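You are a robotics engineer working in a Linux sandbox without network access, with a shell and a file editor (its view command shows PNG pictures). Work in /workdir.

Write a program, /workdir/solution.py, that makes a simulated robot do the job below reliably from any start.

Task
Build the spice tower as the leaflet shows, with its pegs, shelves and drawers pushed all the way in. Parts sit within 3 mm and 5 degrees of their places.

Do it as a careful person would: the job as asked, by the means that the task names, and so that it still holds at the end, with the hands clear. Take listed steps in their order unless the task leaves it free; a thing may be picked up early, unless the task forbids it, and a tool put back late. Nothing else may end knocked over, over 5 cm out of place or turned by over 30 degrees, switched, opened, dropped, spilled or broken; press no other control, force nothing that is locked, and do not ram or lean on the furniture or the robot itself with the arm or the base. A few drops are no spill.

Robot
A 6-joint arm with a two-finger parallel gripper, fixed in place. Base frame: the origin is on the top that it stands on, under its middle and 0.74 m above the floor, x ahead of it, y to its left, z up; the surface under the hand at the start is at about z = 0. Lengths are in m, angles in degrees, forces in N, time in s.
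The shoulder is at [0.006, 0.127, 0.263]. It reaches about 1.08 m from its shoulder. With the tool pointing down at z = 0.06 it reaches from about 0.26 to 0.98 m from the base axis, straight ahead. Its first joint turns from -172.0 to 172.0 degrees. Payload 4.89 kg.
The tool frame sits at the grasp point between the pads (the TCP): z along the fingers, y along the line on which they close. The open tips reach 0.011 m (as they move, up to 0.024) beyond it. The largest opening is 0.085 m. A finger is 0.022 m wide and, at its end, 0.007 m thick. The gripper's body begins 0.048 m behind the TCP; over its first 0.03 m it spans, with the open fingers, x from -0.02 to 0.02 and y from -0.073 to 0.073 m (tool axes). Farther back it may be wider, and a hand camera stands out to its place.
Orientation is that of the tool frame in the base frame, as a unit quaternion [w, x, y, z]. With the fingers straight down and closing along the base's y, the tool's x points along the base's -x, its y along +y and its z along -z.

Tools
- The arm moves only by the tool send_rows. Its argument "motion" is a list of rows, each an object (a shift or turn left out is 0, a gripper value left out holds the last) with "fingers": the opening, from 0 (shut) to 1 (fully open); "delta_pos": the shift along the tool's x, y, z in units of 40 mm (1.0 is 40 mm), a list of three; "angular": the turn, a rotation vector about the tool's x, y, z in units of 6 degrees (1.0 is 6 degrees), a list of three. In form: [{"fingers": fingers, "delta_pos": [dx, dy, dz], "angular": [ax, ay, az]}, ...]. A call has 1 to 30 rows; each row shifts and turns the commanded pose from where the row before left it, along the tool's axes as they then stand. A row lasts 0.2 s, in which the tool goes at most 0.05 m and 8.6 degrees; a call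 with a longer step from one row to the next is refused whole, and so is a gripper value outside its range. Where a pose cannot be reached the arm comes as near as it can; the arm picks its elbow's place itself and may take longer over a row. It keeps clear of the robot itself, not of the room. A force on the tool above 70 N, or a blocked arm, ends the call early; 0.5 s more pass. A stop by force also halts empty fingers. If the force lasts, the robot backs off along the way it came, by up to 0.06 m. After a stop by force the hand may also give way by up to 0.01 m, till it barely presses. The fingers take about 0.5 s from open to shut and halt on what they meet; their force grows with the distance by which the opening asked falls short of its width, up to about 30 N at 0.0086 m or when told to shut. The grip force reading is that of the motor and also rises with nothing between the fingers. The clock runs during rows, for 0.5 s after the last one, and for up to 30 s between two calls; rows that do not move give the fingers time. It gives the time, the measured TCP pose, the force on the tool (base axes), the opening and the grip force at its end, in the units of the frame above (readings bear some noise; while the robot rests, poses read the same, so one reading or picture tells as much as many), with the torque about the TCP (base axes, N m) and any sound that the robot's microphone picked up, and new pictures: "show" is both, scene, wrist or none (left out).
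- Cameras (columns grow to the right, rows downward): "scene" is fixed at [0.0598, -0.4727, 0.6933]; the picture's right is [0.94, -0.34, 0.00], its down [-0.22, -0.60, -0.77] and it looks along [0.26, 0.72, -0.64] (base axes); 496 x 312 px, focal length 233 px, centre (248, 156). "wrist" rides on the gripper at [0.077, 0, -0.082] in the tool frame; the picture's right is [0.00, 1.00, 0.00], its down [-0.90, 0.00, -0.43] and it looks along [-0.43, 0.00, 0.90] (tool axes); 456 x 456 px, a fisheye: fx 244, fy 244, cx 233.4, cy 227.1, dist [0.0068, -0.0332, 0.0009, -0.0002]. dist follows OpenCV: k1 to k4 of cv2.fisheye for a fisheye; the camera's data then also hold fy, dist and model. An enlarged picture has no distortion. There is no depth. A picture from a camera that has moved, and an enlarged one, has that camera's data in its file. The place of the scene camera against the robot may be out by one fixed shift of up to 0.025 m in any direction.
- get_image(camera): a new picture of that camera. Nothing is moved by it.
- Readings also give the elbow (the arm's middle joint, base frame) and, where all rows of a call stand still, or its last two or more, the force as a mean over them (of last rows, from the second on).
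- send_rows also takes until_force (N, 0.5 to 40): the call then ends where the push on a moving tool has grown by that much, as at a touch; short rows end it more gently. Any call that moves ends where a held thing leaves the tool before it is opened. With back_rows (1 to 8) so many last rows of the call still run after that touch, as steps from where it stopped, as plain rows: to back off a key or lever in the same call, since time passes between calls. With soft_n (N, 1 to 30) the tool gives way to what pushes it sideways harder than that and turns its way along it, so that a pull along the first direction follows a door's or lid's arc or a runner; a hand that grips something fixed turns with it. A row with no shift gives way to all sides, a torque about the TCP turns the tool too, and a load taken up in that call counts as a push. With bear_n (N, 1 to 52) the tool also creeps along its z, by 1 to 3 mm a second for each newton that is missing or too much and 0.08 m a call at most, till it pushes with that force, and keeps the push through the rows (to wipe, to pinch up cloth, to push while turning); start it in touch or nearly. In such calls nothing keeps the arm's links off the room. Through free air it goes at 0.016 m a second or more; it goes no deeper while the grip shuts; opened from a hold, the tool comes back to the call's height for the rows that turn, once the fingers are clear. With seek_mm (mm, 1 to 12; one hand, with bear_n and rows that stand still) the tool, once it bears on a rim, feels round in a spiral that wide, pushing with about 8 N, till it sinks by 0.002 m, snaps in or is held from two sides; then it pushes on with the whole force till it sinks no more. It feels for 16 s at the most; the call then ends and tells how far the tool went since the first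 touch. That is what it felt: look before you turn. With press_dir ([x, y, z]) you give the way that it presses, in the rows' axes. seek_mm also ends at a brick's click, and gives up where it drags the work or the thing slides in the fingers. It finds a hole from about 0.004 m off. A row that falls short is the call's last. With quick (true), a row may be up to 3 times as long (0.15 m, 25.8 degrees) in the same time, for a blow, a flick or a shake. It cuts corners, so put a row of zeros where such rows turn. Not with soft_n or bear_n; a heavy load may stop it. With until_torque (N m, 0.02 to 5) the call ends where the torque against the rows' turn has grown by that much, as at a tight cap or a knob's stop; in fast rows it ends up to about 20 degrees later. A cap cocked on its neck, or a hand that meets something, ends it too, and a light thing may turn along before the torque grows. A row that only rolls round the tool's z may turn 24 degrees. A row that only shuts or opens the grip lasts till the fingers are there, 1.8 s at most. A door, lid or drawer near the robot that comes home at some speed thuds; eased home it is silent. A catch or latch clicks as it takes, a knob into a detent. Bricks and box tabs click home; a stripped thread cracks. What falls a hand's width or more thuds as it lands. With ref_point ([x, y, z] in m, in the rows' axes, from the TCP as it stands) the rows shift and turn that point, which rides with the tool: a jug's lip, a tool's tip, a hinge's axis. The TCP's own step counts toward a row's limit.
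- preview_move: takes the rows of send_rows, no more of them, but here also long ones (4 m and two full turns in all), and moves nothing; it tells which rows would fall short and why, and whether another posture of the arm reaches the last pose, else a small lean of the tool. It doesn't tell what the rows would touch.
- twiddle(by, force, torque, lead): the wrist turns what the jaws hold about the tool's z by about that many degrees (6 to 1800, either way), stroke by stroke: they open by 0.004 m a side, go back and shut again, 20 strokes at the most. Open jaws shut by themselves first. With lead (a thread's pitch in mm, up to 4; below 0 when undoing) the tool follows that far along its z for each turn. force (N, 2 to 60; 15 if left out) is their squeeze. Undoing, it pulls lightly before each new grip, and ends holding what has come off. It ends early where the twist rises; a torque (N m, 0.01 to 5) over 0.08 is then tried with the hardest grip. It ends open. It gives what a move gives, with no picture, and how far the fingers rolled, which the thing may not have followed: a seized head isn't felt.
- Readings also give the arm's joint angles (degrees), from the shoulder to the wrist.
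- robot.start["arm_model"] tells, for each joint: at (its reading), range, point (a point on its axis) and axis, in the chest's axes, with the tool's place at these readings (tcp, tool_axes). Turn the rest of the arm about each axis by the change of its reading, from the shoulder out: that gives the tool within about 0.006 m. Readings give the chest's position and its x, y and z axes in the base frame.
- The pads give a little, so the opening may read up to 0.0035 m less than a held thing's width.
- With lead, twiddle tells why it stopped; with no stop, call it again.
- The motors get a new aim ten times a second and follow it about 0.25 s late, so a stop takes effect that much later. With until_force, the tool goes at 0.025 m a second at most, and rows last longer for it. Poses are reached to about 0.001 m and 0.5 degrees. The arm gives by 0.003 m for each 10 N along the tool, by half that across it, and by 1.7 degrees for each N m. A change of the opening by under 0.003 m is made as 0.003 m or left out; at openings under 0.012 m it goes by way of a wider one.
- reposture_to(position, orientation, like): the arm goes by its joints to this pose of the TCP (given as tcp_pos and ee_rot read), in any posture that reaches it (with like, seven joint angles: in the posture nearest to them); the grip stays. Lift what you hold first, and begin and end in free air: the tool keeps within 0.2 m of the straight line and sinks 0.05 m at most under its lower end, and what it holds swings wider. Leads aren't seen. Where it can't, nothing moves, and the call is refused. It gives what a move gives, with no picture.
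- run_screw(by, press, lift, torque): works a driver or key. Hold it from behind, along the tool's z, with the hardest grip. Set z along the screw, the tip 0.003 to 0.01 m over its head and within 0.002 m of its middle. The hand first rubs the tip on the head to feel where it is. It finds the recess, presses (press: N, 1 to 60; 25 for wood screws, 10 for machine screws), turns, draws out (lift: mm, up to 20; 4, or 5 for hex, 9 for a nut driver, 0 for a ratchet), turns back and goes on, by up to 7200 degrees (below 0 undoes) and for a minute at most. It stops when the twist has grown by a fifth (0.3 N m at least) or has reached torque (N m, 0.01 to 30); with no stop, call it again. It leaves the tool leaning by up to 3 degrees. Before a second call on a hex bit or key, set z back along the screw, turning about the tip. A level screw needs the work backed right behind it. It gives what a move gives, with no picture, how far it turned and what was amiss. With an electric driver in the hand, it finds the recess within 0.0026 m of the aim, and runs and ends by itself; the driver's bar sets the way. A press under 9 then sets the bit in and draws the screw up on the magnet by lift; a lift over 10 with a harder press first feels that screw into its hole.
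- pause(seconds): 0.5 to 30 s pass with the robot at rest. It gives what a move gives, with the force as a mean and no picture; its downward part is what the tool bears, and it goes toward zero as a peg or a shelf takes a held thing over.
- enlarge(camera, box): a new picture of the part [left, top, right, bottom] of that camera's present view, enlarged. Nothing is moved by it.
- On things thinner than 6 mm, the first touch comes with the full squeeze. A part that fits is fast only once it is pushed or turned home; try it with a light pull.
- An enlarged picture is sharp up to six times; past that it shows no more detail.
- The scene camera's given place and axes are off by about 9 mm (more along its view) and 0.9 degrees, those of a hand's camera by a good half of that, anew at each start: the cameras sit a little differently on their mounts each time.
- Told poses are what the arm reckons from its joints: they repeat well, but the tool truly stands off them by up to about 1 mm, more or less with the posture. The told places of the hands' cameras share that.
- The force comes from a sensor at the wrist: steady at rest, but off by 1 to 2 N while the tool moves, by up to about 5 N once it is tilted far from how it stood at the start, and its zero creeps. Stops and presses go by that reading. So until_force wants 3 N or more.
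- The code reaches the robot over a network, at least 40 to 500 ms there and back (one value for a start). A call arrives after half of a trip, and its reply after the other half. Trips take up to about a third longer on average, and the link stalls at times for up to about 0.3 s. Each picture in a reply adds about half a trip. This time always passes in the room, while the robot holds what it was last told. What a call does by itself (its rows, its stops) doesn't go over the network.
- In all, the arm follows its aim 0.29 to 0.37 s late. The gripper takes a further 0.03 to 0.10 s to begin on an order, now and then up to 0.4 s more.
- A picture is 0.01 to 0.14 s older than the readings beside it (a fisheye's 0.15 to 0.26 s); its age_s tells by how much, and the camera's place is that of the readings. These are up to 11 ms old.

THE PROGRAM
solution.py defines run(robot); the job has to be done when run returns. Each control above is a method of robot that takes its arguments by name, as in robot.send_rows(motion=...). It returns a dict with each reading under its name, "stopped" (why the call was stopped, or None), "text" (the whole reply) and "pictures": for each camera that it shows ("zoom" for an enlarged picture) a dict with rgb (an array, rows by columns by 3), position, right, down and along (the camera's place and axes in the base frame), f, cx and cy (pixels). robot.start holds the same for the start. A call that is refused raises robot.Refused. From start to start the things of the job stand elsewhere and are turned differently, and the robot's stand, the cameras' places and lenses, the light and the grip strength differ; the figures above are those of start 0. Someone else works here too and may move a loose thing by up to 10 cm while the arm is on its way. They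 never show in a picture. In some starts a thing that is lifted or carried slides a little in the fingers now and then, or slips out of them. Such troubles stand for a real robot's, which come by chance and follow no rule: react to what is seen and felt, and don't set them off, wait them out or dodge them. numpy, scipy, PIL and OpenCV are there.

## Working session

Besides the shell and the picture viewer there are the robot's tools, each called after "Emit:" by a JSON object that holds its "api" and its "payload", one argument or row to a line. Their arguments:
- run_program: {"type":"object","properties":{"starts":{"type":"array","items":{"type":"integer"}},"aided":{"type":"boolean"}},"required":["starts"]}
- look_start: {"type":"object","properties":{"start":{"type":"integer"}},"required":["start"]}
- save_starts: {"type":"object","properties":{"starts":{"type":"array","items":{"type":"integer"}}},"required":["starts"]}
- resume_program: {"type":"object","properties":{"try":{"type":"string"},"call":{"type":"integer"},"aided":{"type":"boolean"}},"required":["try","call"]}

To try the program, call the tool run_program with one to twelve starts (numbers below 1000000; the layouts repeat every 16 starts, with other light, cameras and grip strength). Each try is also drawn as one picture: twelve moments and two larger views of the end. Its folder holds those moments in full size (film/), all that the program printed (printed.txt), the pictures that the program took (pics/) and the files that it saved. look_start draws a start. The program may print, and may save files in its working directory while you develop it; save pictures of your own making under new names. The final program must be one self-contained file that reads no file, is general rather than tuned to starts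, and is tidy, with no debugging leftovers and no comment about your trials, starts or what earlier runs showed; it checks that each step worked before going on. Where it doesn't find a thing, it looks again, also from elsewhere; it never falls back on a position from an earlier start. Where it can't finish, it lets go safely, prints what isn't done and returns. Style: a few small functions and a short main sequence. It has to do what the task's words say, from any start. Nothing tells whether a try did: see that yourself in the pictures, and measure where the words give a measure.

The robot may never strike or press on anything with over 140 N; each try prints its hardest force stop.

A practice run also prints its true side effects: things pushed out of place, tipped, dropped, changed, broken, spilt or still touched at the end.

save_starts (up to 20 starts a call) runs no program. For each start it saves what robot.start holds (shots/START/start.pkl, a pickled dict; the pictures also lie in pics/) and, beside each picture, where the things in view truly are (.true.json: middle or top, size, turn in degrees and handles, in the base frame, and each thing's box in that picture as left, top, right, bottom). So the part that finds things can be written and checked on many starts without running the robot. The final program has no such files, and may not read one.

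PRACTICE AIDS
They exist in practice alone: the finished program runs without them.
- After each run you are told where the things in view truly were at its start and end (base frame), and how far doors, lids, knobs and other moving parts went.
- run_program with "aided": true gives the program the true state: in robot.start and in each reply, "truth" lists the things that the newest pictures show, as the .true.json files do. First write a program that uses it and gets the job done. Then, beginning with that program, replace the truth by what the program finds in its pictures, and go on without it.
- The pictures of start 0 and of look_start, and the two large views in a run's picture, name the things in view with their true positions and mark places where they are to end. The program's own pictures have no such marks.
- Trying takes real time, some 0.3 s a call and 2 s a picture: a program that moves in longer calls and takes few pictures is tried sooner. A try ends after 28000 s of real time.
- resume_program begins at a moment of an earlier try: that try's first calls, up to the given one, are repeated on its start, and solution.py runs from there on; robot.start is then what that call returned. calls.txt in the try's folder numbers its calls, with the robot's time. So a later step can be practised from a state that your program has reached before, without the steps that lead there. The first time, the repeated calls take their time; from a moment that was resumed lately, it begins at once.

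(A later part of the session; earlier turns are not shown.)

```bash
cd /workdir; cat src/a_geometry.py src/b_hand.py src/c_parts.py src/d_arm.py
```

```text
"""Builds the spice tower: base, sides, top, pegs, shelves and drawers, in the leaflet's order.

Lengths are in mm and angles in degrees; a pose is a 4 x 4 matrix. Every thing is a union of
convex pieces. That one model serves to find it in the pictures, to measure it on the table and
in the hand, and to keep the arm clear of it.
"""
import itertools
from contextlib import suppress
from copy import copy
from dataclasses import dataclass, field, replace
from functools import lru_cache

import cv2
import numpy as np
from numpy.linalg import inv, norm
from scipy.optimize import least_squares
from scipy.spatial import ConvexHull
from scipy.spatial.transform import Rotation


class Setback(Exception):
    """A step did not work out and has to be looked at again. The graver it is, the sooner the step is given up."""

    def __init__(self, text, gravity=1):
        super().__init__(text)
        self.gravity = gravity


# ---------------------------------------------------------------- geometry

def shift(x=0.0, y=0.0, z=0.0):
    pose = np.eye(4)
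    pose[:3, 3] = x, y, z
    return pose


def step(change):
    """The pose that a shift and a rotation vector, six numbers, stand for."""
    pose = shift(*change[:3])
    pose[:3, :3] = cv2.Rodrigues(np.radians(np.array(change[3:], float)))[0]
    return pose


def turn(x=0.0, y=0.0, z=0.0):
    return step([0, 0, 0, x, y, z])


def between(start, end):
    """The six numbers that lead from one pose to another, in the axes of the first."""
    change = inv(start) @ end
    return np.r_[change[:3, 3], Rotation.from_matrix(change[:3, :3]).as_rotvec(degrees=True)]


def apply(pose, points):
    return np.asarray(points, float) @ pose[:3, :3].T + pose[:3, 3]


def unit(vectors):
    return vectors / (norm(vectors, axis=-1, keepdims=True) + 1e-12)


def outside(values, low, high):
    """How far the values lie beyond these bounds."""
    return values - np.minimum(np.maximum(values, low), high)


def heading(pose):
    return np.degrees(np.arctan2(pose[1, 0] - pose[0, 1], pose[0, 0] + pose[1, 1]))


def tilt(pose):
    return np.degrees(np.arccos(min(pose[2, 2], 1)))


def swung(pose, point, rotation):
    """The pose turned about the point by a rotation vector."""
    return shift(*point) @ turn(*rotation) @ shift(*-point) @ pose


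def levelled(pose):
    """The pose set flat on the table."""
    return shift(*pose[:2, 3]) @ turn(z=heading(pose))


def box(*spans):
    """Corners of a box. A span is a half width or a tuple of coordinates."""
    spans = [span if isinstance(span, tuple) else (-span, span) for span in spans]
    return np.array(list(itertools.product(*spans)), float)


def drum(*rings, sides=12):
    """Corners of a body of revolution about z, given as (radius, height) rings."""
    angles = np.arange(sides) * 2 * np.pi / sides
    return np.vstack([np.c_[r * np.cos(angles), r * np.sin(angles), np.full(sides, z)] for r, z in rings])


def hull(*corners):
    return np.vstack(corners)


def pair(*pieces):
    """The pieces together with their copies mirrored in x."""
    return [piece * [side, 1, 1] for piece in pieces for side in (1, -1)]


class Shape:
    """A union of convex pieces, with points and their directions along its true edges."""

    def __init__(self, pieces, spacing):
        hulls = [ConvexHull(piece) for piece in pieces]
        self.pieces, self.bounds = pieces, [(piece.min(0)[:, None], piece.max(0)[:, None]) for piece in pieces]
        self.planes = [np.unique(h.equations.round(6), axis=0) for h in hulls]
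        self.corners = np.vstack(pieces)
        self.low, self.high = self.corners.min(0), self.corners.max(0)
        self.middle, self.radius = (self.low + self.high) / 2, norm(self.high - self.low) / 2
        points, ways = [], []
        for piece, h in zip(pieces, hulls):
            for face, corner in itertools.product(range(len(h.simplices)), range(3)):
                other = h.neighbors[face, corner]
                if other > face and h.equations[face, :3] @ h.equations[other, :3] < 0.9999:
                    a, b = piece[np.delete(h.simplices[face], corner)]
                    count = max(1, round(norm(b - a) / spacing))
                    points += [a + (b - a) * (k + 0.5) / count for k in range(count)]
                    ways += [unit(b - a)] * count
        points, ways = np.array(points), np.array(ways)
        across = unit(np.cross(ways, [0.27, 0.53, 0.8]))
        ring = [points + 0.1 * (np.cos(a) * across + np.sin(a) * np.cross(ways, across))
                for a in np.arange(24) * np.pi / 12 + 0.01]
        filled = (self.distance(np.vstack(ring)) < 1e-4).reshape(24, -1).mean(0)
        true_edge = (abs(filled - 0.5) > 0.06) & (filled < 0.95)
        self.points, self.ways = points[true_edge], ways[true_edge]

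    def distance(self, points):
        """How far the points are outside, at least; negative inside."""
        nearest, columns = np.inf, np.ascontiguousarray(points.T)
        for (low, high), planes in zip(self.bounds, self.planes):
            by_planes = (planes[:, :3] @ columns + planes[:, 3:]).max(0)
            by_box = norm(outside(columns, low, high), axis=0)
            nearest = np.minimum(nearest, np.where(by_box > 0, np.maximum(by_planes, by_box), by_planes))
        return nearest

    def foot(self, pose):
        return apply(pose, self.corners)[:, 2].min()

    def set_on(self, pose, height):
        """The pose moved up or down till its lowest point is at the height."""
        return shift(z=height - self.foot(pose)) @ pose

    def hides(self, points, eye, grow):
        """Which of the points the shape, grown by a margin, hides from the eye."""
        def cuts(planes, some):
            slope = planes[:, :3] @ (eye - points[some]).T + 1e-9
            share = (grow - planes[:, :3] @ points[some].T - planes[:, 3:]) / slope
            return np.where(slope < 0, share, 0).max(0, initial=0) < np.where(slope > 0, share, 1).min(0, initial=1)

        hidden = cuts(np.c_[np.vstack([np.eye(3), -np.eye(3)]), np.r_[-self.high, self.low]], slice(None))
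        if hidden.any():
            hidden[hidden] = np.any([cuts(planes, hidden) for planes in self.planes], axis=0)
        return hidden


# ---------------------------------------------------------------- the robot's build

DOWN = turn(y=180)
LENS = shift(77, 0, -82) @ turn(y=-25.5)
SHOULDER = np.array([60.0, 0.0, 263.0])
UPPER_ARM, FOREARM, WRIST_OFFSET, WRIST_LINK, TOOL_LENGTH = 425, 392, 134, 100, 242
JOINT_RANGES = np.array([[-165, 165], [-45, 105], [14, 155], [-60, 265], [20, 160], [-172, 172]])
LEEWAY = 7    # how far a joint may pass the range that is planned with


def fingertips(width):
    """How far the tips reach beyond the TCP at this opening."""
    return 11 + 0.922 * (np.sqrt(57 ** 2 - (width / 2 - 5) ** 2) - 42.9)


@lru_cache(maxsize=None)
def hand_shape(width, with_camera=True):
    tip, pad = fingertips(width), width / 2
    knuckle = (55 + width * 0.085, -63 - width * 0.28)
    finger = [box((pad, pad + 7), 11, (tip - 37.5, tip)),
              hull(box((pad + 7, pad + 13), 7.5, (tip - 6,)), box((pad + 7, pad + 14), 7.5, (tip - 38,))),
              hull(box((pad + 2, pad + 14), 7.5, (tip - 38,)), box((pad + 2, pad + 32), 7.5, (tip - 57, tip - 46))),
              hull(box((pad + 2, pad + 13), 19.5, (tip - 50, tip - 39)), box((7, 19), 19.5, (-83, -71))),
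              hull(box((pad + 19, pad + 32), 13.5, (tip - 57, tip - 46)),
                   box((knuckle[0] - 8, knuckle[0] + 8), 13.5, (knuckle[1] - 8, knuckle[1] + 8)))]
    body = [hull(box(20, 14, (-52,)), box(20, 38, (-80, -62))), drum((38, -72), (38, -145)), box((-60, -36), 24, (-175, -105))]
    camera = [hull(box((36,), 8, (-140, -120)), box((76,), 8, (-112, -96))), apply(LENS, box(16, 16, (-32, -5)))]
    return Shape([piece[:, [1, 0, 2]] for piece in pair(*finger)] + body + camera * with_camera, 6)


def pad_shape(width):
    """The faces that the bright plates behind the pads' rubber turn to the camera."""
    tip = fingertips(width)
    face = box((width / 2 + 1.3, width / 2 + 6.5), (11.1, 11.3), (tip - 37, tip - 2.9))
    return Shape([piece[:, [1, 0, 2]] for piece in pair(face)], 1)


def joints_for(pose, slack=0):
    """The joint angles that put the TCP at the pose, or None if they are out of range by more than the slack."""
    along = pose[:3, 2]
    wrist = pose[:3, 3] - TOOL_LENGTH * along - SHOULDER
    if norm(wrist[:2]) < WRIST_OFFSET + 40 - slack:
        return None
    pan = np.arctan2(wrist[1], wrist[0]) - np.arcsin(WRIST_OFFSET / norm(wrist[:2]))
    outward, sideways = np.array([np.cos(pan), np.sin(pan), 0]), np.array([-np.sin(pan), np.cos(pan), 0])
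    link = unit(np.cross(along, sideways))
    far, high = (wrist - WRIST_LINK * link) @ outward, wrist[2] - WRIST_LINK * link[2]
    cosine = (far ** 2 + high ** 2 - UPPER_ARM ** 2 - FOREARM ** 2) / (2 * UPPER_ARM * FOREARM)
    elbow = np.arccos(np.clip(cosine, -1, 1))
    lift = np.arctan2(far, high) - np.arctan2(FOREARM * np.sin(elbow), UPPER_ARM + FOREARM * np.cos(elbow))
    joints = np.degrees([pan, lift, elbow, lift + elbow - np.arctan2(-link[2], link @ outward),
                         np.arccos(np.clip(along @ sideways, -1, 1)),
                         np.arctan2(pose[:3, 0] @ np.cross(link, along), -pose[:3, 0] @ link)])
    return joints if abs(outside(joints, *JOINT_RANGES.T)).max() <= slack else None


def arm_frames(joints):
    """The frames of upper arm, forearm, wrist and tool at these joint angles."""
    upper = shift(*SHOULDER) @ turn(z=joints[0]) @ turn(y=joints[1])
    fore = upper @ shift(z=UPPER_ARM) @ turn(y=joints[2])
    wrist = fore @ shift(z=FOREARM) @ turn(y=-joints[3])
    tool = wrist @ shift(WRIST_LINK, WRIST_OFFSET) @ turn(x=90 - joints[4]) @ DOWN @ shift(z=TOOL_LENGTH)
    return upper, fore, wrist, tool @ turn(z=joints[5])


ARM_RODS = [(0, (0, 90, 0), (0, 160, 0), 93), (0, (0, 138, 0), (0, 138, 400), 72),    # frame, ends, radius to keep free
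            (1, (0, 50, 0), (0, 160, 0), 93), (1, (0, 15, 0), (0, 15, 110), 70), (1, (0, 7, 0), (0, 7, 390), 62),
            (2, (0, -13, 0), (0, 27, 0), 69), (2, (0, 27, 0), (0, 127, 0), 62), (2, (-10, 134, 0), (110, 134, 0), 62),
            (3, (0, 0, -262), (0, 0, -160), 59)]
ARM_BALLS = [(frame, np.linspace(start, end, 2 + int(norm(np.subtract(end, start)) / 30)), radius)
             for frame, start, end, radius in ARM_RODS]


# ---------------------------------------------------------------- the kit

@dataclass(eq=False)
class Grip:
    pose: np.ndarray         # the tool in the part's frame
    width: float
    opening: float
    final: bool = False      # the part can be fitted with it; the others only serve to lay it anew
    swivels: bool = False    # the part has to hang upright from it, or it turns between the pads


@dataclass(eq=False)
class Kind:
    shape: Shape
    paint: dict                                 # points on and around it, by their tint
    lies: tuple = (shift(),)                    # the turns by which it may lie; it is only laid in the first four
    grips: list = field(default_factory=list)   # the best first
    entry: tuple = (0, 0, 0)                    # its way from the mouth of its seat to its place
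    lift: float = 0                             # how much higher than its place it is carried in
    pushed: float = 0                           # how much of that way may be left to a push
    pushes: list = field(default_factory=list)  # grips that only touch it, to push it home
    drops: tuple = ((0, 0, 0),)                 # the heights, and tilts about the tool's x and y, to let it go at
    floors: tuple = (0, 8)                      # the heights of what it may lie on
    distinct: float = 0.16                      # the support from which it counts as seen in the hand


@dataclass(eq=False)
class Thing:
    name: str
    kind: Kind
    pose: np.ndarray
    lost: bool = False                         # it is no longer at this pose
    tries: list = field(default_factory=list)  # the grips that were tried on it, each with where it lay

    @property
    def middle(self):
        return apply(self.pose, self.kind.shape.middle)


def grips(spot, width, bite, leans, flips=(0,), play=10, final=True, swivels=False):
    """Grips that close along the y of spot, which lies bite deep between the pads.

    Unleaned, the tool comes down the z of spot; unflipped, its camera is towards -x.
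    """
    return [Grip(spot @ turn(y=lean) @ turn(z=flip) @ DOWN @ shift(z=bite - fingertips(width)),
                 width, width + play, final, swivels) for lean in leans for flip in flips]


def pushes(spot, width, postures):
    """Ways to push along the x of spot with the leading corners of the fingertips, by lean and flip."""
    return [Grip(spot @ turn(y=lean) @ turn(z=flip) @ DOWN @ shift(-11 if flip else 11, 0, -fingertips(width)), width, width)
            for lean, flip in postures]


def plate(x, y, z, slot):
    """A plate with the two slots for the sides."""
    return [box(x, (-y, -slot), z), box(x, (slot, y), z), box(26.9, slot, z), *pair(box((39.1, x), slot, z))]


ALONG_X = turn(z=90)
BOTH = (0, 180)
FROM_THE_FRONT = ((-38, 0), (-50, 0), (-62, 180))

BASE = Kind(Shape(plate(61.8, 57.8, (0.4, 25.5), 25.5), 3),
            {'brown': box((-51, -15, 15, 51), (-46, -15, 15, 46), (25.5,))},
            grips=grips(shift(z=26) @ ALONG_X, 54, 6, [0], BOTH, play=5))

SIDE = Kind(Shape([box((-6, 2), 43, (0, 164)), *[box((2, 6), 43, z) for z in ((0, 49), (58, 107), (116, 164))],
                   hull(box(6, 25, (-14.5, 0)), box(4, 23, (-17,))),
                   box(6, 16, (164, 173.6)), box(6, (5.4, 16), (173.6, 184)), box(6, (-16, -5.4), (173.6, 184)),
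                   hull(box(6, 16, (184, 195)), box(4, 12, (200,)))], 3),
            {'brown': hull(box((-2,), 43, (10, 35, 70, 95, 130, 155)), box(6, 25, (25, 82, 140)))},
            tuple(turn(x=90) @ turn(z=roll) for roll in (0, 180, 90, -90, 30, -30, 150, -150, 60, -60, 120, -120)),
            [grip for lean in (-45, -55, -35, -65, -75) for edge in BOTH
             for grip in grips(turn(z=edge) @ shift(0, -24, 144) @ ALONG_X, 12, 17.5, [lean])]
            + grips(shift(z=186) @ ALONG_X, 12, 9, (45, -45, 60, -60, 30, -30, 75, -75), BOTH, play=8)
            + [grip for x, z, lean in ((3.8, 175, 45), (5.5, 172, 30), (1.5, 177, 60)) for face in BOTH
               for grip in grips(turn(z=face) @ shift(x, 0, z), 32, 0, [lean], BOTH, 14, swivels=True)]
            + [grip for z, width, lean in ((180, 32, 90), (180, 32, 75), (180, 32, 105), (-12, 50, 100)) for face in BOTH
               for grip in grips(turn(z=face) @ shift(11 * abs(np.cos(np.radians(lean))) - 4, 0, z), width, 0, [lean], BOTH, 14, False)],
            entry=(0, 0, -17), floors=(0, 8, 24), distinct=0.2)

TOP = Kind(Shape(plate(58, 52, (0, 9.3), 16.6) + [drum((6, 9.3), (6, 22)), drum((6, 21), (11, 24), (11, 34), (7, 38))], 3),
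           {'brown': box((-48, -20, 20, 48), (-42, -25, 25, 42), (0, 9.3))}, (shift(), turn(x=148), turn(y=151)),
< truncated lines 319-372 >
...             apply(SHEET, box(225, (0,), (100, 200)))),
                'brown': apply(SHEET, hull(box((130, 178), (0,), (42, 98)), box((-150,), (0,), (195,))))},
               grips=grips(SHEET @ shift(0, 1.5, 290), 3, 15, [0, -20, 20], BOTH, play=34), floors=(0,))

SLAB = box(125, 122.5, (0, 8))
GROUND = Shape([box(123, 120.5, (-40, 8))], 20)    # a board with the table under it
RACKS = {'panel board': Shape([box(x, (y - 15, y + 15), (8, 24)) for x in ((-72, -54), (34, 52)) for y in (40, 92)], 8),
         'drawer board': Shape(pair(box((35, 75), (54, 63), (8, 20)), box((35, 75), (90, 100), (8, 20))), 8)}
BOARDS = {name: Kind(Shape([SLAB, *rack.pieces], 8), {}) for name, rack in RACKS.items()}
PACKED_BOARDS = {
    'panel board': Kind(Shape([SLAB] + [box((-91, 73), (y - 6, y + 6), (8, 94)) for y in (40, 92)], 8),
                        {'white': hull(box(117, (-110, -80, -50, -20, 10, 66, 115), (8,)), box((-80, -40, 0, 40, 80), (-115, 0, 115), (8,))),
                         'brown': box((-80, -50, -20, 10, 40, 65), (40, 92), (94,))}, floors=(0,)),
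    'drawer board': Kind(Shape([SLAB, *pair(box((24, 86), (27, 119), (20, 28)))]
                               + [piece + (x, -63, 8) for piece in DRAWER.shape.pieces[:5] for x in (-89, -1)], 8),
                         {'white': hull(box(105, (20, 50, 80, 110), (8,)), box((0,), (30, 60, 90, 115), (8,)), box((50, 80, 115), (-115, -60, 0), (8,))),
                          'pale': box((-72, -38, 38, 72), (50, 80, 108), (28,))},
                         floors=(0,))}

ON_BOARD = {    # the parts that come on each board, and the spots of those that are held by its rack or tray
    'panel board': (('top', None), ('side', (-9, 40, 51)), ('side', (-9, 92, 51)), ('peg', None), ('peg', None)),
    'drawer board': (('shelf', (-55, 73, 24)), ('shelf', (55, 73, 24)),
                     ('blue drawer', (-89, -63, 32)), ('green drawer', (-1, -63, 32)), ('yellow drawer', None))}

FORECOURT = Shape([box(60, (-215, -58), (0, 70))], 10)    # the room before the base through which the lowest drawer goes in

STAND = Kind(Shape([box((-135, 155), (-220, 155), (0, 100)), box((-135, -65), (-210, -140), (100, 1200))], 100), {})

PLAN = [('side', SIDE, shift(-33, 0, 26)), ('side', SIDE, shift(33, 0, 26) @ turn(z=180)),
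        ('top', TOP, shift(z=190)),
        ('peg', PEG, shift(-35, 0, 200)), ('peg', PEG, shift(35, 0, 200) @ turn(z=180)),
        ('shelf', SHELF, shift(0, -5, 79)), ('shelf', SHELF, shift(0, -5, 137)),
        *[(f'{colour} drawer', DRAWERS[colour], shift(0, -14, z)) for colour, z in zip(DRAWERS, (26, 83, 141))]]


@lru_cache(maxsize=None)
def assembly(count):
    """The base with so many parts of the plan in their places, as one kind of thing."""
    parts = [(BASE, shift())] + [(kind, place) for _, kind, place in PLAN[:count]]
    return Kind(Shape([apply(place, piece) for kind, place in parts for piece in kind.shape.pieces], 3),
                {'brown': np.vstack([apply(place, kind.paint['brown']) for kind, place in parts[:4]])}, floors=(0,))


class Tower:
    """The base, and the parts that are in it with their poses against it."""

    def __init__(self, base):
        self.base, self.parts = base, {}
        self.done = 0    # so many steps of the plan have been seen to be done

    def stand_at(self, pose):
        self.base.pose = pose
        for thing, place in self.parts.items():
            thing.pose = pose @ place

    def add(self, thing):
        self.parts[thing] = inv(self.base.pose) @ thing.pose
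# ---------------------------------------------------------------- moving

SAFE_HEIGHT, ELBOW_ROOM = 300, 220    # below that height the arm stays so near to the things of the job
ROOMY = 28                            # the clearance that is kept on the way
HUB = shift(520, -150, 520) @ turn(z=-15) @ DOWN


class Arm:
    """Moves the tool clear of the things it knows of, and keeps track of what it holds."""

    def __init__(self, robot):
        self.robot, self.reply = robot, robot.start
        self.aim = self.haven = self.pose           # where the tool was sent last, and last within the joints' ranges
        self.things = [Thing('stand', STAND, shift())]
        self.load = self.grip = self.hold = None    # the held thing, its grip, and its pose in the tool frame

    @property
    def pose(self):
        pose = shift(*np.multiply(self.reply['tcp_pos'], 1000))
        pose[:3, :3] = Rotation.from_quat(np.roll(self.reply['ee_rot'], -1)).as_matrix()
        return pose

    @property
    def width(self):
        return self.reply['grip_width'] * 1000

    @property
    def force(self):
        return np.array(self.reply['contact_force'])

    def known(self, *but):
        """The things that lie about in known places."""
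        return [thing for thing in self.things if not thing.lost and thing not in (self.load, *but)]

    def mistrust(self, point, reach):
        """Takes note that the loose things within reach of the point may have been moved."""
        for thing in self.known():
            near = thing.kind.shape.distance(apply(inv(thing.pose), [point]))[0] < reach
            thing.lost = near and thing.name not in (*BOARDS, 'stand')

    def clearance(self, pose, width=None, ignore=None, laden=False):
        """The least gap between the robot at this tool pose and the things, safety margins taken off."""
        joints = joints_for(pose, LEEWAY)
        if joints is None:
            return -np.inf
        hand = hand_shape(round(self.width if width is None else width))
        frames = arm_frames(joints)
        points = [apply(pose, hand.points)] + [apply(frames[k], centres) for k, centres, _ in ARM_BALLS]
        margins = [0.5 + 0.06 * (hand.high[2] - hand.points[:, 2])] + [np.full(len(centres), radius) for _, centres, radius in ARM_BALLS]
        if laden and self.load:
            points.append(apply(pose @ self.hold, self.load.kind.shape.points[::3]))
            margins.append(np.zeros(len(points[-1])))
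        points, margins = np.vstack(points), np.concatenate(margins)
        gap, astray = min(50, (points[:, 2] - margins).min()), points[:, 2] - margins < SAFE_HEIGHT
        if gap < -5:
            return gap
        for thing in self.things:
            shape, local = thing.kind.shape, thing.pose[:3, :3].T @ (points - thing.pose[:3, 3]).T
            beyond = outside(local, shape.low[:, None], shape.high[:, None])
            astray &= norm(thing.pose[:2, :3] @ beyond, axis=0) + margins > ELBOW_ROOM
            near = norm(beyond, axis=0) - margins < max(gap, 0.1)
            if thing not in (self.load, ignore) and near.any():
                gap = min(gap, (shape.distance(local.T[near]) - margins[near]).min())
        return min(gap, (points[astray, 2] - margins[astray] - SAFE_HEIGHT).min(initial=gap))

    def follow(self, poses, rest=2, **options):
        """Sends the poses as rows and rests for some more. False if the arm was stopped, fell short or met something."""
        poses = [*poses, *[poses[-1]] * rest]
        for rows in np.array_split(poses, -(-len(poses) // 30)):
            changes = [between(a, b).round(4) for a, b in zip([self.aim, *rows], rows)]
            self.reply = self.robot.send_rows(
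                motion=[{'delta_pos': list(c[:3] / 40), 'angular': list(c[3:] / 6)} for c in changes], **options)
            error = between(rows[-1], self.pose)    # rows add up unseen, so the reckoned aim is drawn to the readings
            self.aim = rows[-1] @ step(error * (1 if self.reply['stopped'] or norm(error) > 1.2 else 0.4))
            if joints_for(self.aim, LEEWAY) is not None:
                self.haven = self.aim
            if self.load and (self.width < 1.5 or 'left the tool' in (self.reply['stopped'] or '')):
                thing = self.release()
                thing.pose, thing.lost = thing.kind.shape.set_on(thing.pose, 0), True
                raise Setback(f'the {thing.name} slipped out of the fingers')
            if self.reply['stopped'] or norm(error) > 8 or 'leant' in self.reply['text']:
                return False
        return True

    def slide(self, goals, speed=100, **options):
        """Goes straight to the goal, or through each of several, at the speed in mm/s."""
        poses = [self.aim]
        for goal in np.reshape(goals, (-1, 4, 4)):
            start, change = poses[-1], between(poses[-1], goal)
            count = int(max(norm(change[:3]) * 5 / speed, norm(change[3:]) / 5.5)) + 1
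            poses += [start @ step(change * (k + 1) / count) for k in range(count)]
        return self.follow(poses[1:], **options)

    def leeway(self, pose):
        """The clearance of the robot with its load. A load that swivels also has to stay about as upright as it is."""
        gap = self.clearance(pose, laden=True)
        if self.load and self.grip.swivels:
            gap = min(gap, 3 * (tilt(self.aim @ self.hold) + 20 - tilt(pose @ self.hold)))
        return gap

    def risk(self, way, ends, limit=np.inf):
        """How much too near the way comes to things, summed up till it passes the limit.

        The ends, each a pose with its clearance, may be tight; away from them more and more room is asked for.
        """
        least, risk = min(0, *(gap - 3 for _, gap in ends)), 0 if way else np.inf
        for k in np.argsort(-abs(np.arange(len(way)) - len(way) / 2)):
            wanted = min(ROOMY, *(gap - 3 + norm(between(end, way[k])) / 2 for end, gap in ends))
            gap = self.leeway(way[k])
            if least < gap < 22:    # so near, a thing could stand between two rows
                gap = min(gap, *(self.leeway(way[k] @ step(between(way[k], way[j]) / 3)) for j in (k - 1, k + 1) if 0 <= j < len(way)))
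            risk += max(wanted - gap, 0) ** 2 if gap > least else np.inf
            if risk >= limit:
                break
        return risk

    def way_out(self, pose):
        """The pose, or one a little way off, from which the tool can best be raised."""
        ends = [(pose, self.clearance(pose, laden=True))]
        moves = [(0, 0, 0), (0, 0, -60), (0, 0, -130), *[turn(z=yaw)[:3, 0] * far - (0, 0, 10) for far in (25, 70) for yaw in range(0, 360, 45)]]
        return min((pose @ shift(*move) for move in moves), key=lambda out: max(self.risk(joint_way([pose, *climb(out, 380)]), ends), 200))

    def way_to(self, goal):
        """A short, low way to the goal that is well clear of everything, else the safest; None if there is none."""
        ends = [(pose, self.clearance(pose, laden=True)) for pose in (self.aim, goal)]
        best, lowest = None, np.inf
        for out in (np.copy, self.way_out) if all(np.isfinite(gap) for _, gap in ends) else ():
            for knots in routes(out(self.aim), out(goal), self.load and self.grip):
                way = joint_way([self.aim, *knots, goal])
                toll = len(way) * (12 if self.load else 4)
                risk = self.risk(way, ends, lowest - toll)
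                if risk + toll < lowest:
                    best, lowest = way, risk + toll
                    if risk < 40:
                        return way
            if lowest < 900:
                break
        return best

    def travel(self, goal):
        way = self.way_to(goal)
        if not way:
            raise Setback('there is no clear way for the arm')
        self.go(way)

    def go(self, way):
        """Follows a way that should be free. After a knock it backs off, and trusts nothing nearby to be in its place."""
        start = self.aim
        if not self.follow(way):
            here = np.argmin([norm(between(self.pose, pose)) for pose in way])
            self.mistrust(self.pose[:3, 3], 150)
            self.slide([start, *way][here::-1][:3], 60)
            raise Setback('the arm was stopped on its way', 5)

    def recover(self):
        """Comes back from a pose at the very end of the arm's reach."""
        if self.haven is not self.aim:
            self.slide(self.haven, 40)

    def fingers(self, opening):
        self.reply = self.robot.send_rows(motion=[{'fingers': min(opening / 85, 1)}])

    def release(self):
        """Takes note that the load is no longer held, and gives it."""
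        thing, self.load = self.load, None
        thing.pose = self.pose @ self.hold
        return thing


def raised(pose, height):
    """The pose lifted to the height, and drawn in towards the shoulder as far as it needs to be."""
    lifted = shift(z=max(0, height - pose[2, 3])) @ pose
    inward = unit((SHOULDER - pose[:3, 3]) * [1, 1, 0])
    options = (shift(*inward * distance) @ lifted for distance in range(0, 300, 25))
    return next((option for option in options if joints_for(option, LEEWAY - 2) is not None), pose)


def climb(pose, height):
    return [pose] + [raised(pose, z) for z in np.arange(height, pose[2, 3], -90)[::-1]]


def routes(start, end, grip):
    """Lists of poses to pass between two, from low to high.

    A load is kept low and over the straight line if possible; one that swivels is only turned about the vertical.
    """
    shares = np.arange(1, 8) / 8
    for height in (0, 100, 170, 240, 310, 380, 450, 520):
        up, down = climb(start, height), climb(end, height)
        if grip and grip.swivels:
            angle, across = heading(down[-1] @ inv(up[-1])), (down[-1] - up[-1])[:3, 3]
            for whole in (angle, angle - 360 * np.sign(angle)):
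                yield up + [shift(*across * share) @ swung(up[-1], up[-1][:3, 3], (0, 0, whole * share)) for share in shares] + down[::-1]
        elif grip:
            tools = [arm_frames(joints)[3] for joints in np.linspace(joints_for(start, LEEWAY), joints_for(end, LEEWAY), 5)[1:4]]
            arch = [raised(shift(*(start + (end - start) * share - tool)[:3, 3]) @ tool, height) for share, tool in zip(shares[1::2], tools)]
            for ends in sorted({min(height, 130), height}):
                yield climb(start, ends) + arch + climb(end, ends)[::-1]
        yield up + down[::-1]
    for height in (380, 520):
        yield climb(start, height) + [HUB] + climb(end, height)[::-1]


def joint_way(poses):
    """Tool poses, a row apart, along straight lines in joint space; it starts and ends gently."""
    knots = [joints_for(pose, LEEWAY) for pose in poses]
    if any(knot is None for knot in knots):
        return []
    joints = np.vstack([np.linspace(a, b, 2 + int(abs(b - a).max() / 6)) for a, b in zip(knots, knots[1:])])
    tools = [arm_frames(q)[3] for q in joints]
    changes = np.array([between(a, b) for a, b in zip(tools, tools[1:])])
    effort = np.r_[0, np.cumsum(np.maximum(norm(changes[:, :3], axis=1) / 42, norm(changes[:, 3:], axis=1) / 7.2))]
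    paces = np.ones(int(effort[-1]) + 3)
    paces[[0, -1]] = 0.5
    marks = np.cumsum(paces) / paces.sum() * effort[-1]
    return [arm_frames([np.interp(mark, effort, column) for column in joints.T])[3] for mark in marks]
```

```bash
cd /workdir; sed -n 80,145p src/c_parts.py; cat src/g_plan.py
```

```text
               for grip in grips(turn(z=face) @ shift(11 * abs(np.cos(np.radians(lean))) - 4, 0, z), width, 0, [lean], BOTH, 14, False)],
            entry=(0, 0, -17), floors=(0, 8, 24), distinct=0.2)

TOP = Kind(Shape(plate(58, 52, (0, 9.3), 16.6) + [drum((6, 9.3), (6, 22)), drum((6, 21), (11, 24), (11, 34), (7, 38))], 3),
           {'brown': box((-48, -20, 20, 48), (-42, -25, 25, 42), (0, 9.3))}, (shift(), turn(x=148), turn(y=151)),
           [grip for lean in (0, -15, 15) for yaw in (0, 15, -15)
            for grip in grips(shift(z=29) @ turn(z=yaw), 22, 13, [lean], BOTH, play=20)]
           + [grip for yaw in range(0, 360, 45) for grip in grips(shift(z=29) @ turn(z=yaw), 22, 10, [-30], BOTH, 20, False)]
           + [grip for yaw, edge in ((0, 58), (90, 52), (180, 58), (270, 52))
              for grip in grips(turn(z=yaw) @ shift(edge, 0, 4.6) @ turn(y=90) @ ALONG_X, 9.3, 14, (0, 25, -25), BOTH, 20, False)],
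           entry=(0, 0, -36), drops=((0, 0, 0), (0, 28, 0), (0, -28, 0)))

ALL_LEANS = range(-180, 180, 15)
PEG = Kind(Shape([box((-18.4, -4.3), 6.8, (0.5, 17.6)), hull(box((-4.3, 12), 5, (0, 9)), box((19,), 3.3, (2, 7)))], 1.5),
           {'black': hull(box((-15, -8), 3, (0.5, 17.6)), box((0, 5, 10), 2, (0, 9)), box((-15, -8), 6.8, (4, 13)),
                          box((0, 5, 10), 5, (4.5,)), box((19,), 1, (4.5,)))},
           (shift(), turn(x=90), turn(x=-90), turn(y=-90), turn(x=180), turn(y=24) @ turn(x=180)),
           [grip for x, z, bite, lean in ((-17, 9, 6, 0), (-17, 11, 4, -15), (-15, 11, 3, -30), (-14, 12, 3, -45))
            for grip in grips(shift(x, 0, z), 14, bite, [lean], BOTH, play=12)]
           + grips(shift(0, 0, 4.5) @ ALONG_X, 38, 2, range(-180, 180, 90), BOTH, play=10, final=False)
           + grips(shift(0, 0, 4.5) @ ALONG_X, 38, -0.5, [lean for lean in ALL_LEANS if lean % 90], BOTH, play=10, final=False)
           + [grip for bite in (1, -3.5) for roll, width in ((0, 14), (90, 18))
              for grip in grips(shift(-11.5, 0, 9) @ turn(x=roll), width, bite, ALL_LEANS, BOTH, play=10, final=False)],
           entry=(23, 0, 0), lift=1.5, pushed=12, pushes=pushes(shift(-19, 0, 5.5), 0, itertools.product((-10, -25, 0), BOTH)),
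           drops=tuple(itertools.product((0, 3.5, 7), (0,), (0, 15, -15))), distinct=0.06)

SHELF = Kind(Shape([box(33.8, (-45.8, -38), 3.8), hull(box(30.5, (-38, 42), 3.8), box(28.7, (46,), 2))], 3),
             {'pale': box((-22, 0, 22), (-28, 0, 20, 38), 3.8), 'brown': box((-27, -9, 9, 27), (-42,), 3.8)}, (shift(),),
             grips(shift(0, -39, 0) @ ALONG_X, 68, 7, [-30, -20], play=12) + grips(shift(0, -37, 2) @ ALONG_X, 68, 1, [-22], play=12)
             + [grip for bite in (2.5, -0.5) for y, width in ((-10, 61.4), (12, 61.4), (-36, 68), (32, 61.4))
                for grip in grips(shift(0, y, 0) @ ALONG_X, width, bite, (0, 20, -20, 40, -40), BOTH, play=10, final=False)],
             entry=(0, 84, 0), lift=0.5, pushed=42, pushes=pushes(shift(y=-46) @ ALONG_X, 26, FROM_THE_FRONT),
             floors=(0, 8, 20), distinct=0.13)

KNOB = shift(z=16) @ turn(x=-90)
DRAWER = Kind(Shape([box(33.6, (-36.5, -28.8), (0.3, 47.5)), *pair(box((22.9, 26.1), (-28.8, 48.5), (0.3, 44.4))),
                     box(22.9, (-28.8, 48.5), (0.3, 4.5)), hull(box(26.1, (48.5,), (0.3, 44.4)), box(24, (53.8,), (2, 42.2))),
                     apply(KNOB, drum((4, -47.3), (4, -36.5))), apply(KNOB, drum((8, -52.7), (8, -47.3)))], 3),
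              {}, (shift(), turn(x=-90), turn(y=90), turn(y=-90), turn(y=180)),
              grips(shift(0, -34, 34) @ ALONG_X, 68, 12, [-35, -25], play=8)
              + grips(shift(0, -33, 34) @ ALONG_X, 68, 12, [0, -15, 15, 30], BOTH, play=8, final=False)
              + grips(shift(0, -33, 38), 8, 8, [0, -20, 20, -35, 35, -47, 47], BOTH, play=14, final=False)
              + grips(shift(0, 30, 32) @ ALONG_X, 53, 12, [0, 20, 35, -20], BOTH, play=12, final=False)
              + [grip for x, y, width in ((0, 42, 53), (24.5, 36, 3.3), (-24.5, 36, 3.3), (24.5, -12, 3.3), (-24.5, -12, 3.3))
                 for grip in grips(shift(x, y, 37) @ ALONG_X, width, 6, [38, -38], BOTH, play=12, final=False)]
              + [grip for roll, reach, width in ((0, 10, 68), (90, 20, 47.5), (-90, 20, 47.5), (180, 10, 68))
                 for grip in grips(shift(0, -33, 24) @ turn(y=roll) @ shift(z=reach) @ ALONG_X, width, 8,
                                   [-45, -30, -60, 0, -90], BOTH, play=12, final=False)],
              entry=(0, 83, 0), lift=1.5, pushed=36, pushes=pushes(shift(0, -37, 18) @ ALONG_X, 26, FROM_THE_FRONT))

FRONT = hull(box((-28, -14, 0, 14, 28), (-33,), (0.3, 47.5)), box((-26, -16, 16, 26), (-36.5,), (8, 20)), box(33.6, (-33,), (8, 24, 40)))
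DRAWERS = {colour: replace(DRAWER, paint={colour: FRONT}) for colour in ('green', 'yellow', 'blue')}

SHEET = shift(0, -96, 2) @ turn(x=-30)
LEAFLET = Kind(Shape([apply(SHEET, box(210, (0, 3), (0, 302))), box(204, (-92, 95), (0, 2)),
                      *pair(hull(box((120, 122), (-90, 86), (2,)), box((120, 122), (22,), (200,))))], 10),
               {'white': apply(SHEET, hull(box(203, (0,), (8, 100, 200, 294)), box((-120, -40, 40, 120), (0,), (6, 296)))),
                'pale': hull(box((-200, -100, 0, 100, 200), (-112,), (0,)), box(228, (-90,), (0,)),
                             apply(SHEET, box(225, (0,), (100, 200)))),
                'brown': apply(SHEET, hull(box((130, 178), (0,), (42, 98)), box((-150,), (0,), (195,))))},
               grips=grips(SHEET @ shift(0, 1.5, 290), 3, 15, [0, -20, 20], BOTH, play=34), floors=(0,))

SLAB = box(125, 122.5, (0, 8))
GROUND = Shape([box(123, 120.5, (-40, 8))], 20)    # a board with the table under it
RACKS = {'panel board': Shape([box(x, (y - 15, y + 15), (8, 24)) for x in ((-72, -54), (34, 52)) for y in (40, 92)], 8),
         'drawer board': Shape(pair(box((35, 75), (54, 63), (8, 20)), box((35, 75), (90, 100), (8, 20))), 8)}


# ---------------------------------------------------------------- choosing grips and places

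STEEPEST = -0.35    # things are taken up and laid down with the tool pointing down by at least this much


def room(arm, thing, stations, slack=0):
    """The least clearance over tool poses and openings; it gives up at the first that has none."""
    gap = np.inf
    for pose, width in stations:
        gap = min(gap, -np.inf if joints_for(pose, slack) is None else arm.clearance(pose, width, ignore=thing))
        if gap <= 0:
            break
    return gap


def lifting(thing, pose, grip):
    """The poses through which a thing is lifted. If it swivels in the grip, it is first reared up on its far end."""
    shape, poses = thing.kind.shape, [pose]
    if grip.swivels:
        pads, axis = (pose @ grip.pose)[:3, 3], unit(np.cross(pose[:3, 2], (0, 0, 1)))
        poses = [shape.set_on(swung(pose, pads, axis * angle), shape.foot(pose) + angle / 20)
                 for angle in np.linspace(0, max(tilt(pose) - 20, 0), 16)]
    return poses + [shift(z=25) @ poses[-1]]


def room_to_take(arm, thing, pose, grip):
    """The clearance for taking the thing up, or laying it down, at this pose."""
    tool = pose @ grip.pose
    if tool[2, 2] > STEEPEST or room(arm, thing, [(tool, grip.opening)]) <= 0:
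        return -np.inf
    poses = lifting(thing, pose, grip)
    return room(arm, thing, [(tool @ shift(z=-back), grip.opening) for back in (0, 30, 60)]
                + [(lifted @ grip.pose, grip.width) for lifted in poses[:-1:3] + poses[-1:]])


def short_of(kind, seat, left):
    """The pose of a part that has so far left to go to its seat."""
    return seat @ shift(*-left * unit(np.array(kind.entry, float)))


def room_to_fit(arm, thing, seat, grip, run_up=40, slack=0):
    """The clearance for putting the thing into its seat, and how much is then left to push."""
    kind, length, seat = thing.kind, norm(thing.kind.entry), shift(z=thing.kind.lift) @ seat
    for left in np.linspace(0.65, 1, 4) * kind.pushed if kind.pushed else [0]:
        tool = short_of(kind, seat, left) @ grip.pose
        gap = room(arm, thing, [(tool @ shift(z=-back), grip.opening) for back in (0, 30, 60)]
                   + [(short_of(kind, seat, far) @ grip.pose, grip.width) for far in (left, length, length + run_up)], slack)
        if gap > 0:
            break
    return gap, left


def choose_push(arm, thing, seat):
    """A way to push the part into its seat for which the hand has room, if there is one."""
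    for push in thing.kind.pushes:
        if room(arm, thing, [(short_of(thing.kind, seat, far) @ push.pose, push.width) for far in (4, 70)]) > 0:
            return push


def obstacles(arm, thing, height):
    """The shapes and poses of what a thing at this height has to keep off; above a board, only its rack counts."""
    return [(RACKS[other.name] if other.name in BOARDS and height > 4 else other.kind.shape, other.pose)
            for other in arm.known(thing) if other.name not in BOARDS or height < 19] \
        + [(FORECOURT, other.pose) for other in arm.things if other.kind is BASE and thing.name.endswith('drawer')]


def free_space(arm, thing, pose):
    """How far the thing, at this pose, is from all others."""
    own = thing.kind.shape
    return min(min(shape.distance(apply(inv(place) @ pose, own.points)).min(),
                   norm(outside(apply(inv(pose) @ place, shape.points), own.low, own.high), axis=1).min())
               for shape, place in obstacles(arm, thing, own.foot(pose)))


def fitting_grips(arm, thing, seat):
    """The grips with which the thing can be put into its seat; those that take a stretched arm come last."""
    start = short_of(thing.kind, seat, norm(thing.kind.entry) + 40)
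    return sorted((grip for grip in thing.kind.grips if grip.final and room_to_fit(arm, thing, seat, grip)[0] > 0),
                  key=lambda grip: joints_for(start @ grip.pose, LEEWAY)[2] < 36)


def taking_grips(arm, thing, pose, candidates):
    return (grip for grip in candidates if room_to_take(arm, thing, pose, grip) > 0)


def untried(thing, pose, candidates):
    """Those of the grips that have not come to nothing twice on the thing at this pose."""
    here = [grip for grip, place in thing.tries if norm(between(place, pose)) < 8]
    return [grip for grip in candidates if here.count(grip) < 2]


def choose_part(arm, loose, seat):
    """Which of these like parts to take for the seat, the grips that fit there, and one that takes it as it lies."""
    fitting = fitting_grips(arm, loose[0], seat)
    for thing in loose:
        for grip in taking_grips(arm, thing, thing.pose, untried(thing, thing.pose, fitting)):
            return thing, fitting, grip
    return loose[0], fitting, None


def inland(arm, spots):
    """How far the spots lie within the part of the table that the things of the job span."""
    corners = np.vstack([apply(thing.pose, thing.kind.shape.corners) for thing in arm.known() if thing.kind is not STAND])
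    rim = ConvexHull(corners[corners[:, 2] < 10, :2]).equations
    return -(spots[..., :2] @ rim[:, :2].T + rim[:, 2]).max(-1)


def spare_spots(arm, thing):
    """Roomy spots on the boards and on the table between the things of the job, near to the thing if possible."""
    boards = [other.pose for other in arm.things if other.name in BOARDS]
    spots = np.vstack([apply(board, box(tuple(range(-400, 401, 25)), tuple(range(-300, 301, 25)), (0,))) for board in boards])
    spots = spots[inland(arm, spots) > 45]
    spots[:, 2] = 8 * np.any([(abs(apply(inv(board), spots)[:, :2]) < 92).all(1) for board in boards], axis=0)
    merits = -norm(spots - thing.middle, axis=1) / 25
    for height in (0, 8):
        level = spots[:, 2] == height
        gaps = [shape.distance(apply(inv(place), spots[level] + (0, 0, 5))) for shape, place in obstacles(arm, thing, height)]
        merits[level] += np.min(gaps, axis=0).clip(max=thing.kind.shape.radius + 45)
    for _ in range(8):
        spot = spots[merits.argmax()]
        merits[norm(spots - spot, axis=1) < 70] = -np.inf
        yield spot


def spare_poses(arm, thing):
    """Poses in which the thing could be laid, at the spare spots or about where it is; roomy and near ones first."""
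    shape = thing.kind.shape
    spots = [*spare_spots(arm, thing), (*thing.middle[:2], shape.foot(thing.pose))]
    stands = [shift(*spot) @ turn(z=yaw) for spot in spots for yaw in range(0, 360, 30)]
    poses = [stand @ lying(shape, lie, 0) for lie in thing.kind.lies[:4] for stand in stands]
    if thing.kind is SIDE:
        board = next(other.pose for other in arm.things if other.name == 'panel board')
        poses = [board @ shift(x, y) @ turn(z=yaw + way) @ lying(shape, lie, 24) for lie in SIDE.lies[2:4] for way in BOTH
                 for x, y in ((-10, 66), (-30, 80), (10, 80)) for yaw in (0, 15, -15, 30, -30, 45, -45)] + poses
    spaces = [(min(free_space(arm, thing, pose), 40), norm(apply(pose, shape.middle) - thing.middle), pose) for pose in poses]
    return [pose for space, _, pose in sorted(spaces, key=lambda entry: entry[1] / 12 - entry[0]) if space > 4]


def lettings_go(arm, thing, poses, candidates):
    """Grips, each with a pose in which it can let the thing go so that it settles in one of these poses."""
    shape = thing.kind.shape
    for (lift, *tilts), grip in itertools.product(thing.kind.drops, candidates):
        swing = swung(shift(), shape.middle, grip.pose[:3, :2] @ tilts)
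        for pose in poses:
            if (pose @ swing @ grip.pose)[2, 2] < STEEPEST:
                tilted = shape.set_on(pose @ swing, shape.foot(pose) + lift)
                if hand_shape(round(grip.width)).foot(tilted @ grip.pose) > shape.foot(pose) + 1 \
                        and room_to_take(arm, thing, tilted, grip) > 0.7:
                    yield grip, tilted


def takers(arm, thing):
    """All grips that take the thing as it lies, the most upright first."""
    firm = untried(thing, thing.pose, [grip for grip in thing.kind.grips if not grip.swivels])
    return sorted(taking_grips(arm, thing, thing.pose, firm), key=lambda grip: round((thing.pose @ grip.pose)[2, 2], 1))


def regrip_plan(arm, thing, candidates, fitting):
    """One of the grips and a pose to let the part go in, on the shortest way to a fitting grip; None if there is none."""
    poses, useful = spare_poses(arm, thing), fitting
    for _ in range(3 if candidates else 0):
        goals = [pose for pose in poses if any(taking_grips(arm, thing, shift(z=-0.7) @ pose, untried(thing, pose, useful)))]
        for plan in lettings_go(arm, thing, goals, candidates):
            return plan
        useful = [grip for grip in thing.kind.grips if any(lettings_go(arm, thing, goals, [grip]))]


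def shove_merit(arm, thing, way):
    """How good a push by this shift would be: the thing should stay clear of the others and become easy to take."""
    gaps = [free_space(arm, thing, shift(*way * share + (0, 0, 1)) @ thing.pose) for share in (0.25, 0.5, 0.75, 1)]
    merit = 2 * min(inland(arm, thing.middle + way), 20) + RANDOM.normal(0, 5)
    if min(gaps) < 0.5:
        return merit + 5 * np.minimum(gaps, 2).sum() - norm(way) - 50
    return merit + min(gaps[-1], 40) + 50 * any(taking_grips(arm, thing, shift(*way) @ thing.pose, thing.kind.grips[::3]))


def shove_plan(arm, thing):
    """Where the shut fingers begin and end a push that takes the thing into the open; None if they have no room."""
    shape, hand = thing.kind.shape, hand_shape(0)
    ways = [turn(z=yaw)[:3, 0] * far for yaw in range(0, 360, 15) for far in (25, 60)]
    for way in sorted(ways, key=lambda way: -shove_merit(arm, thing, way))[:24]:
        frame = shift(*thing.middle) @ turn(z=np.degrees(np.arctan2(way[1], way[0])))
        outline = apply(inv(frame) @ thing.pose, shape.points)
        outline = outline[abs(outline[:, 1]) < 12]
        rear = outline[outline[:, 0] < outline[:, 0].min() + 8]
        for height, cant, lean, roll in itertools.product((rear[:, 2].min() + 2, rear[:, 2].max() - 3), (0, 25, -25, 45, -45),
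                                                          (0, -25, 25, -45), (90, -90, 0, 180)):
            posture = turn(x=cant) @ turn(y=lean) @ turn(z=roll) @ DOWN @ shift(z=-fingertips(0))
            tools = [frame @ hand.set_on(shift(rear[:, 0].min() + far) @ posture, height) for far in np.linspace(-16, norm(way) - 8, 4)]
            if room(arm, None, [(tools[0] @ shift(z=-back), 0) for back in (0, 30, 60)]) > 0 \
                    and room(arm, thing, [(tool, 0) for tool in (*tools, tools[-1] @ shift(z=-60))]) > 0:
                return tools[0], tools[-1]


def staged(arm, things):
    """A stand-in for the arm that has to keep clear of these things."""
    stage = copy(arm)
    stage.things = things
    return stage


def rehearse(arm, site):
    """Whether the arm has room to fit every part, with the tower at this site."""
    stage = staged(arm, [replace(thing, pose=site if thing.kind is BASE else thing.pose) for thing in arm.things])
    left = list(stage.things)
    for name, kind, place in PLAN:
        thing, fitting, grip = choose_part(stage, [thing for thing in left if thing.name == name], site @ place)
        racked = kind is SIDE and abs(thing.pose[2, 1]) > 0.9
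        if not fitting or (racked and not grip) or (kind.pushed and not choose_push(stage, thing, site @ place)):
            return False
        left.remove(thing)
        thing.pose = site @ place
    return True


def workable(arm, site, slack):
    """Whether the tower can be built at this site, even if it stands a little off."""
    return all(rehearse(arm, site @ step(np.multiply(slack, (x, y, 0, 0, 0, z))))
               for x, y, z in ((0, 0, 0), (2, 2, 1), (-2, 2, -1), (2, -2, -1), (-2, -2, 1)))


def choose_site(arm, base):
    """A grip for the base and a site between the boards at which the tower can be built."""
    first, second = (thing.pose[:3, 3] for thing in arm.things if thing.name in BOARDS)
    gap = shift(*(first + second)[:2] / 2) @ turn(z=np.degrees(np.arctan2(*(second - first)[1::-1])))
    for yaw, x, y in sorted(itertools.product(range(-180, 180, 20), (0, -30, 30), (-20, 20, -60, 60)),
                            key=lambda site: abs(site[0]) + abs(site[1]) + abs(site[2]) / 2):
        site = gap @ shift(x, y) @ turn(z=yaw - 90)
        if free_space(arm, base, site) > 15 and workable(arm, site, 5):
            for grip in taking_grips(arm, base, site, taking_grips(arm, base, base.pose, BASE.grips)):
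                return grip, site
    raise Setback('there is no site at which the arm can build the tower')


def hinders(arm, leaflet, pose):
    """Whether the leaflet, at this pose, is in the way of the arm's shoulder while the hand is over the boards."""
    stage = staged(arm, [replace(thing, pose=pose) if thing is leaflet else thing for thing in arm.things])
    spots = [apply(thing.pose, spot) for thing in arm.things if thing.name in BOARDS for spot in box(70, 100, (400,))]
    tools = [shift(*spot) @ turn(z=np.degrees(np.arctan2(spot[1], spot[0]))) @ DOWN for spot in spots]
    return any(stage.clearance(tool) < 0 for tool in tools if arm.clearance(tool, ignore=leaflet) > 0)
```

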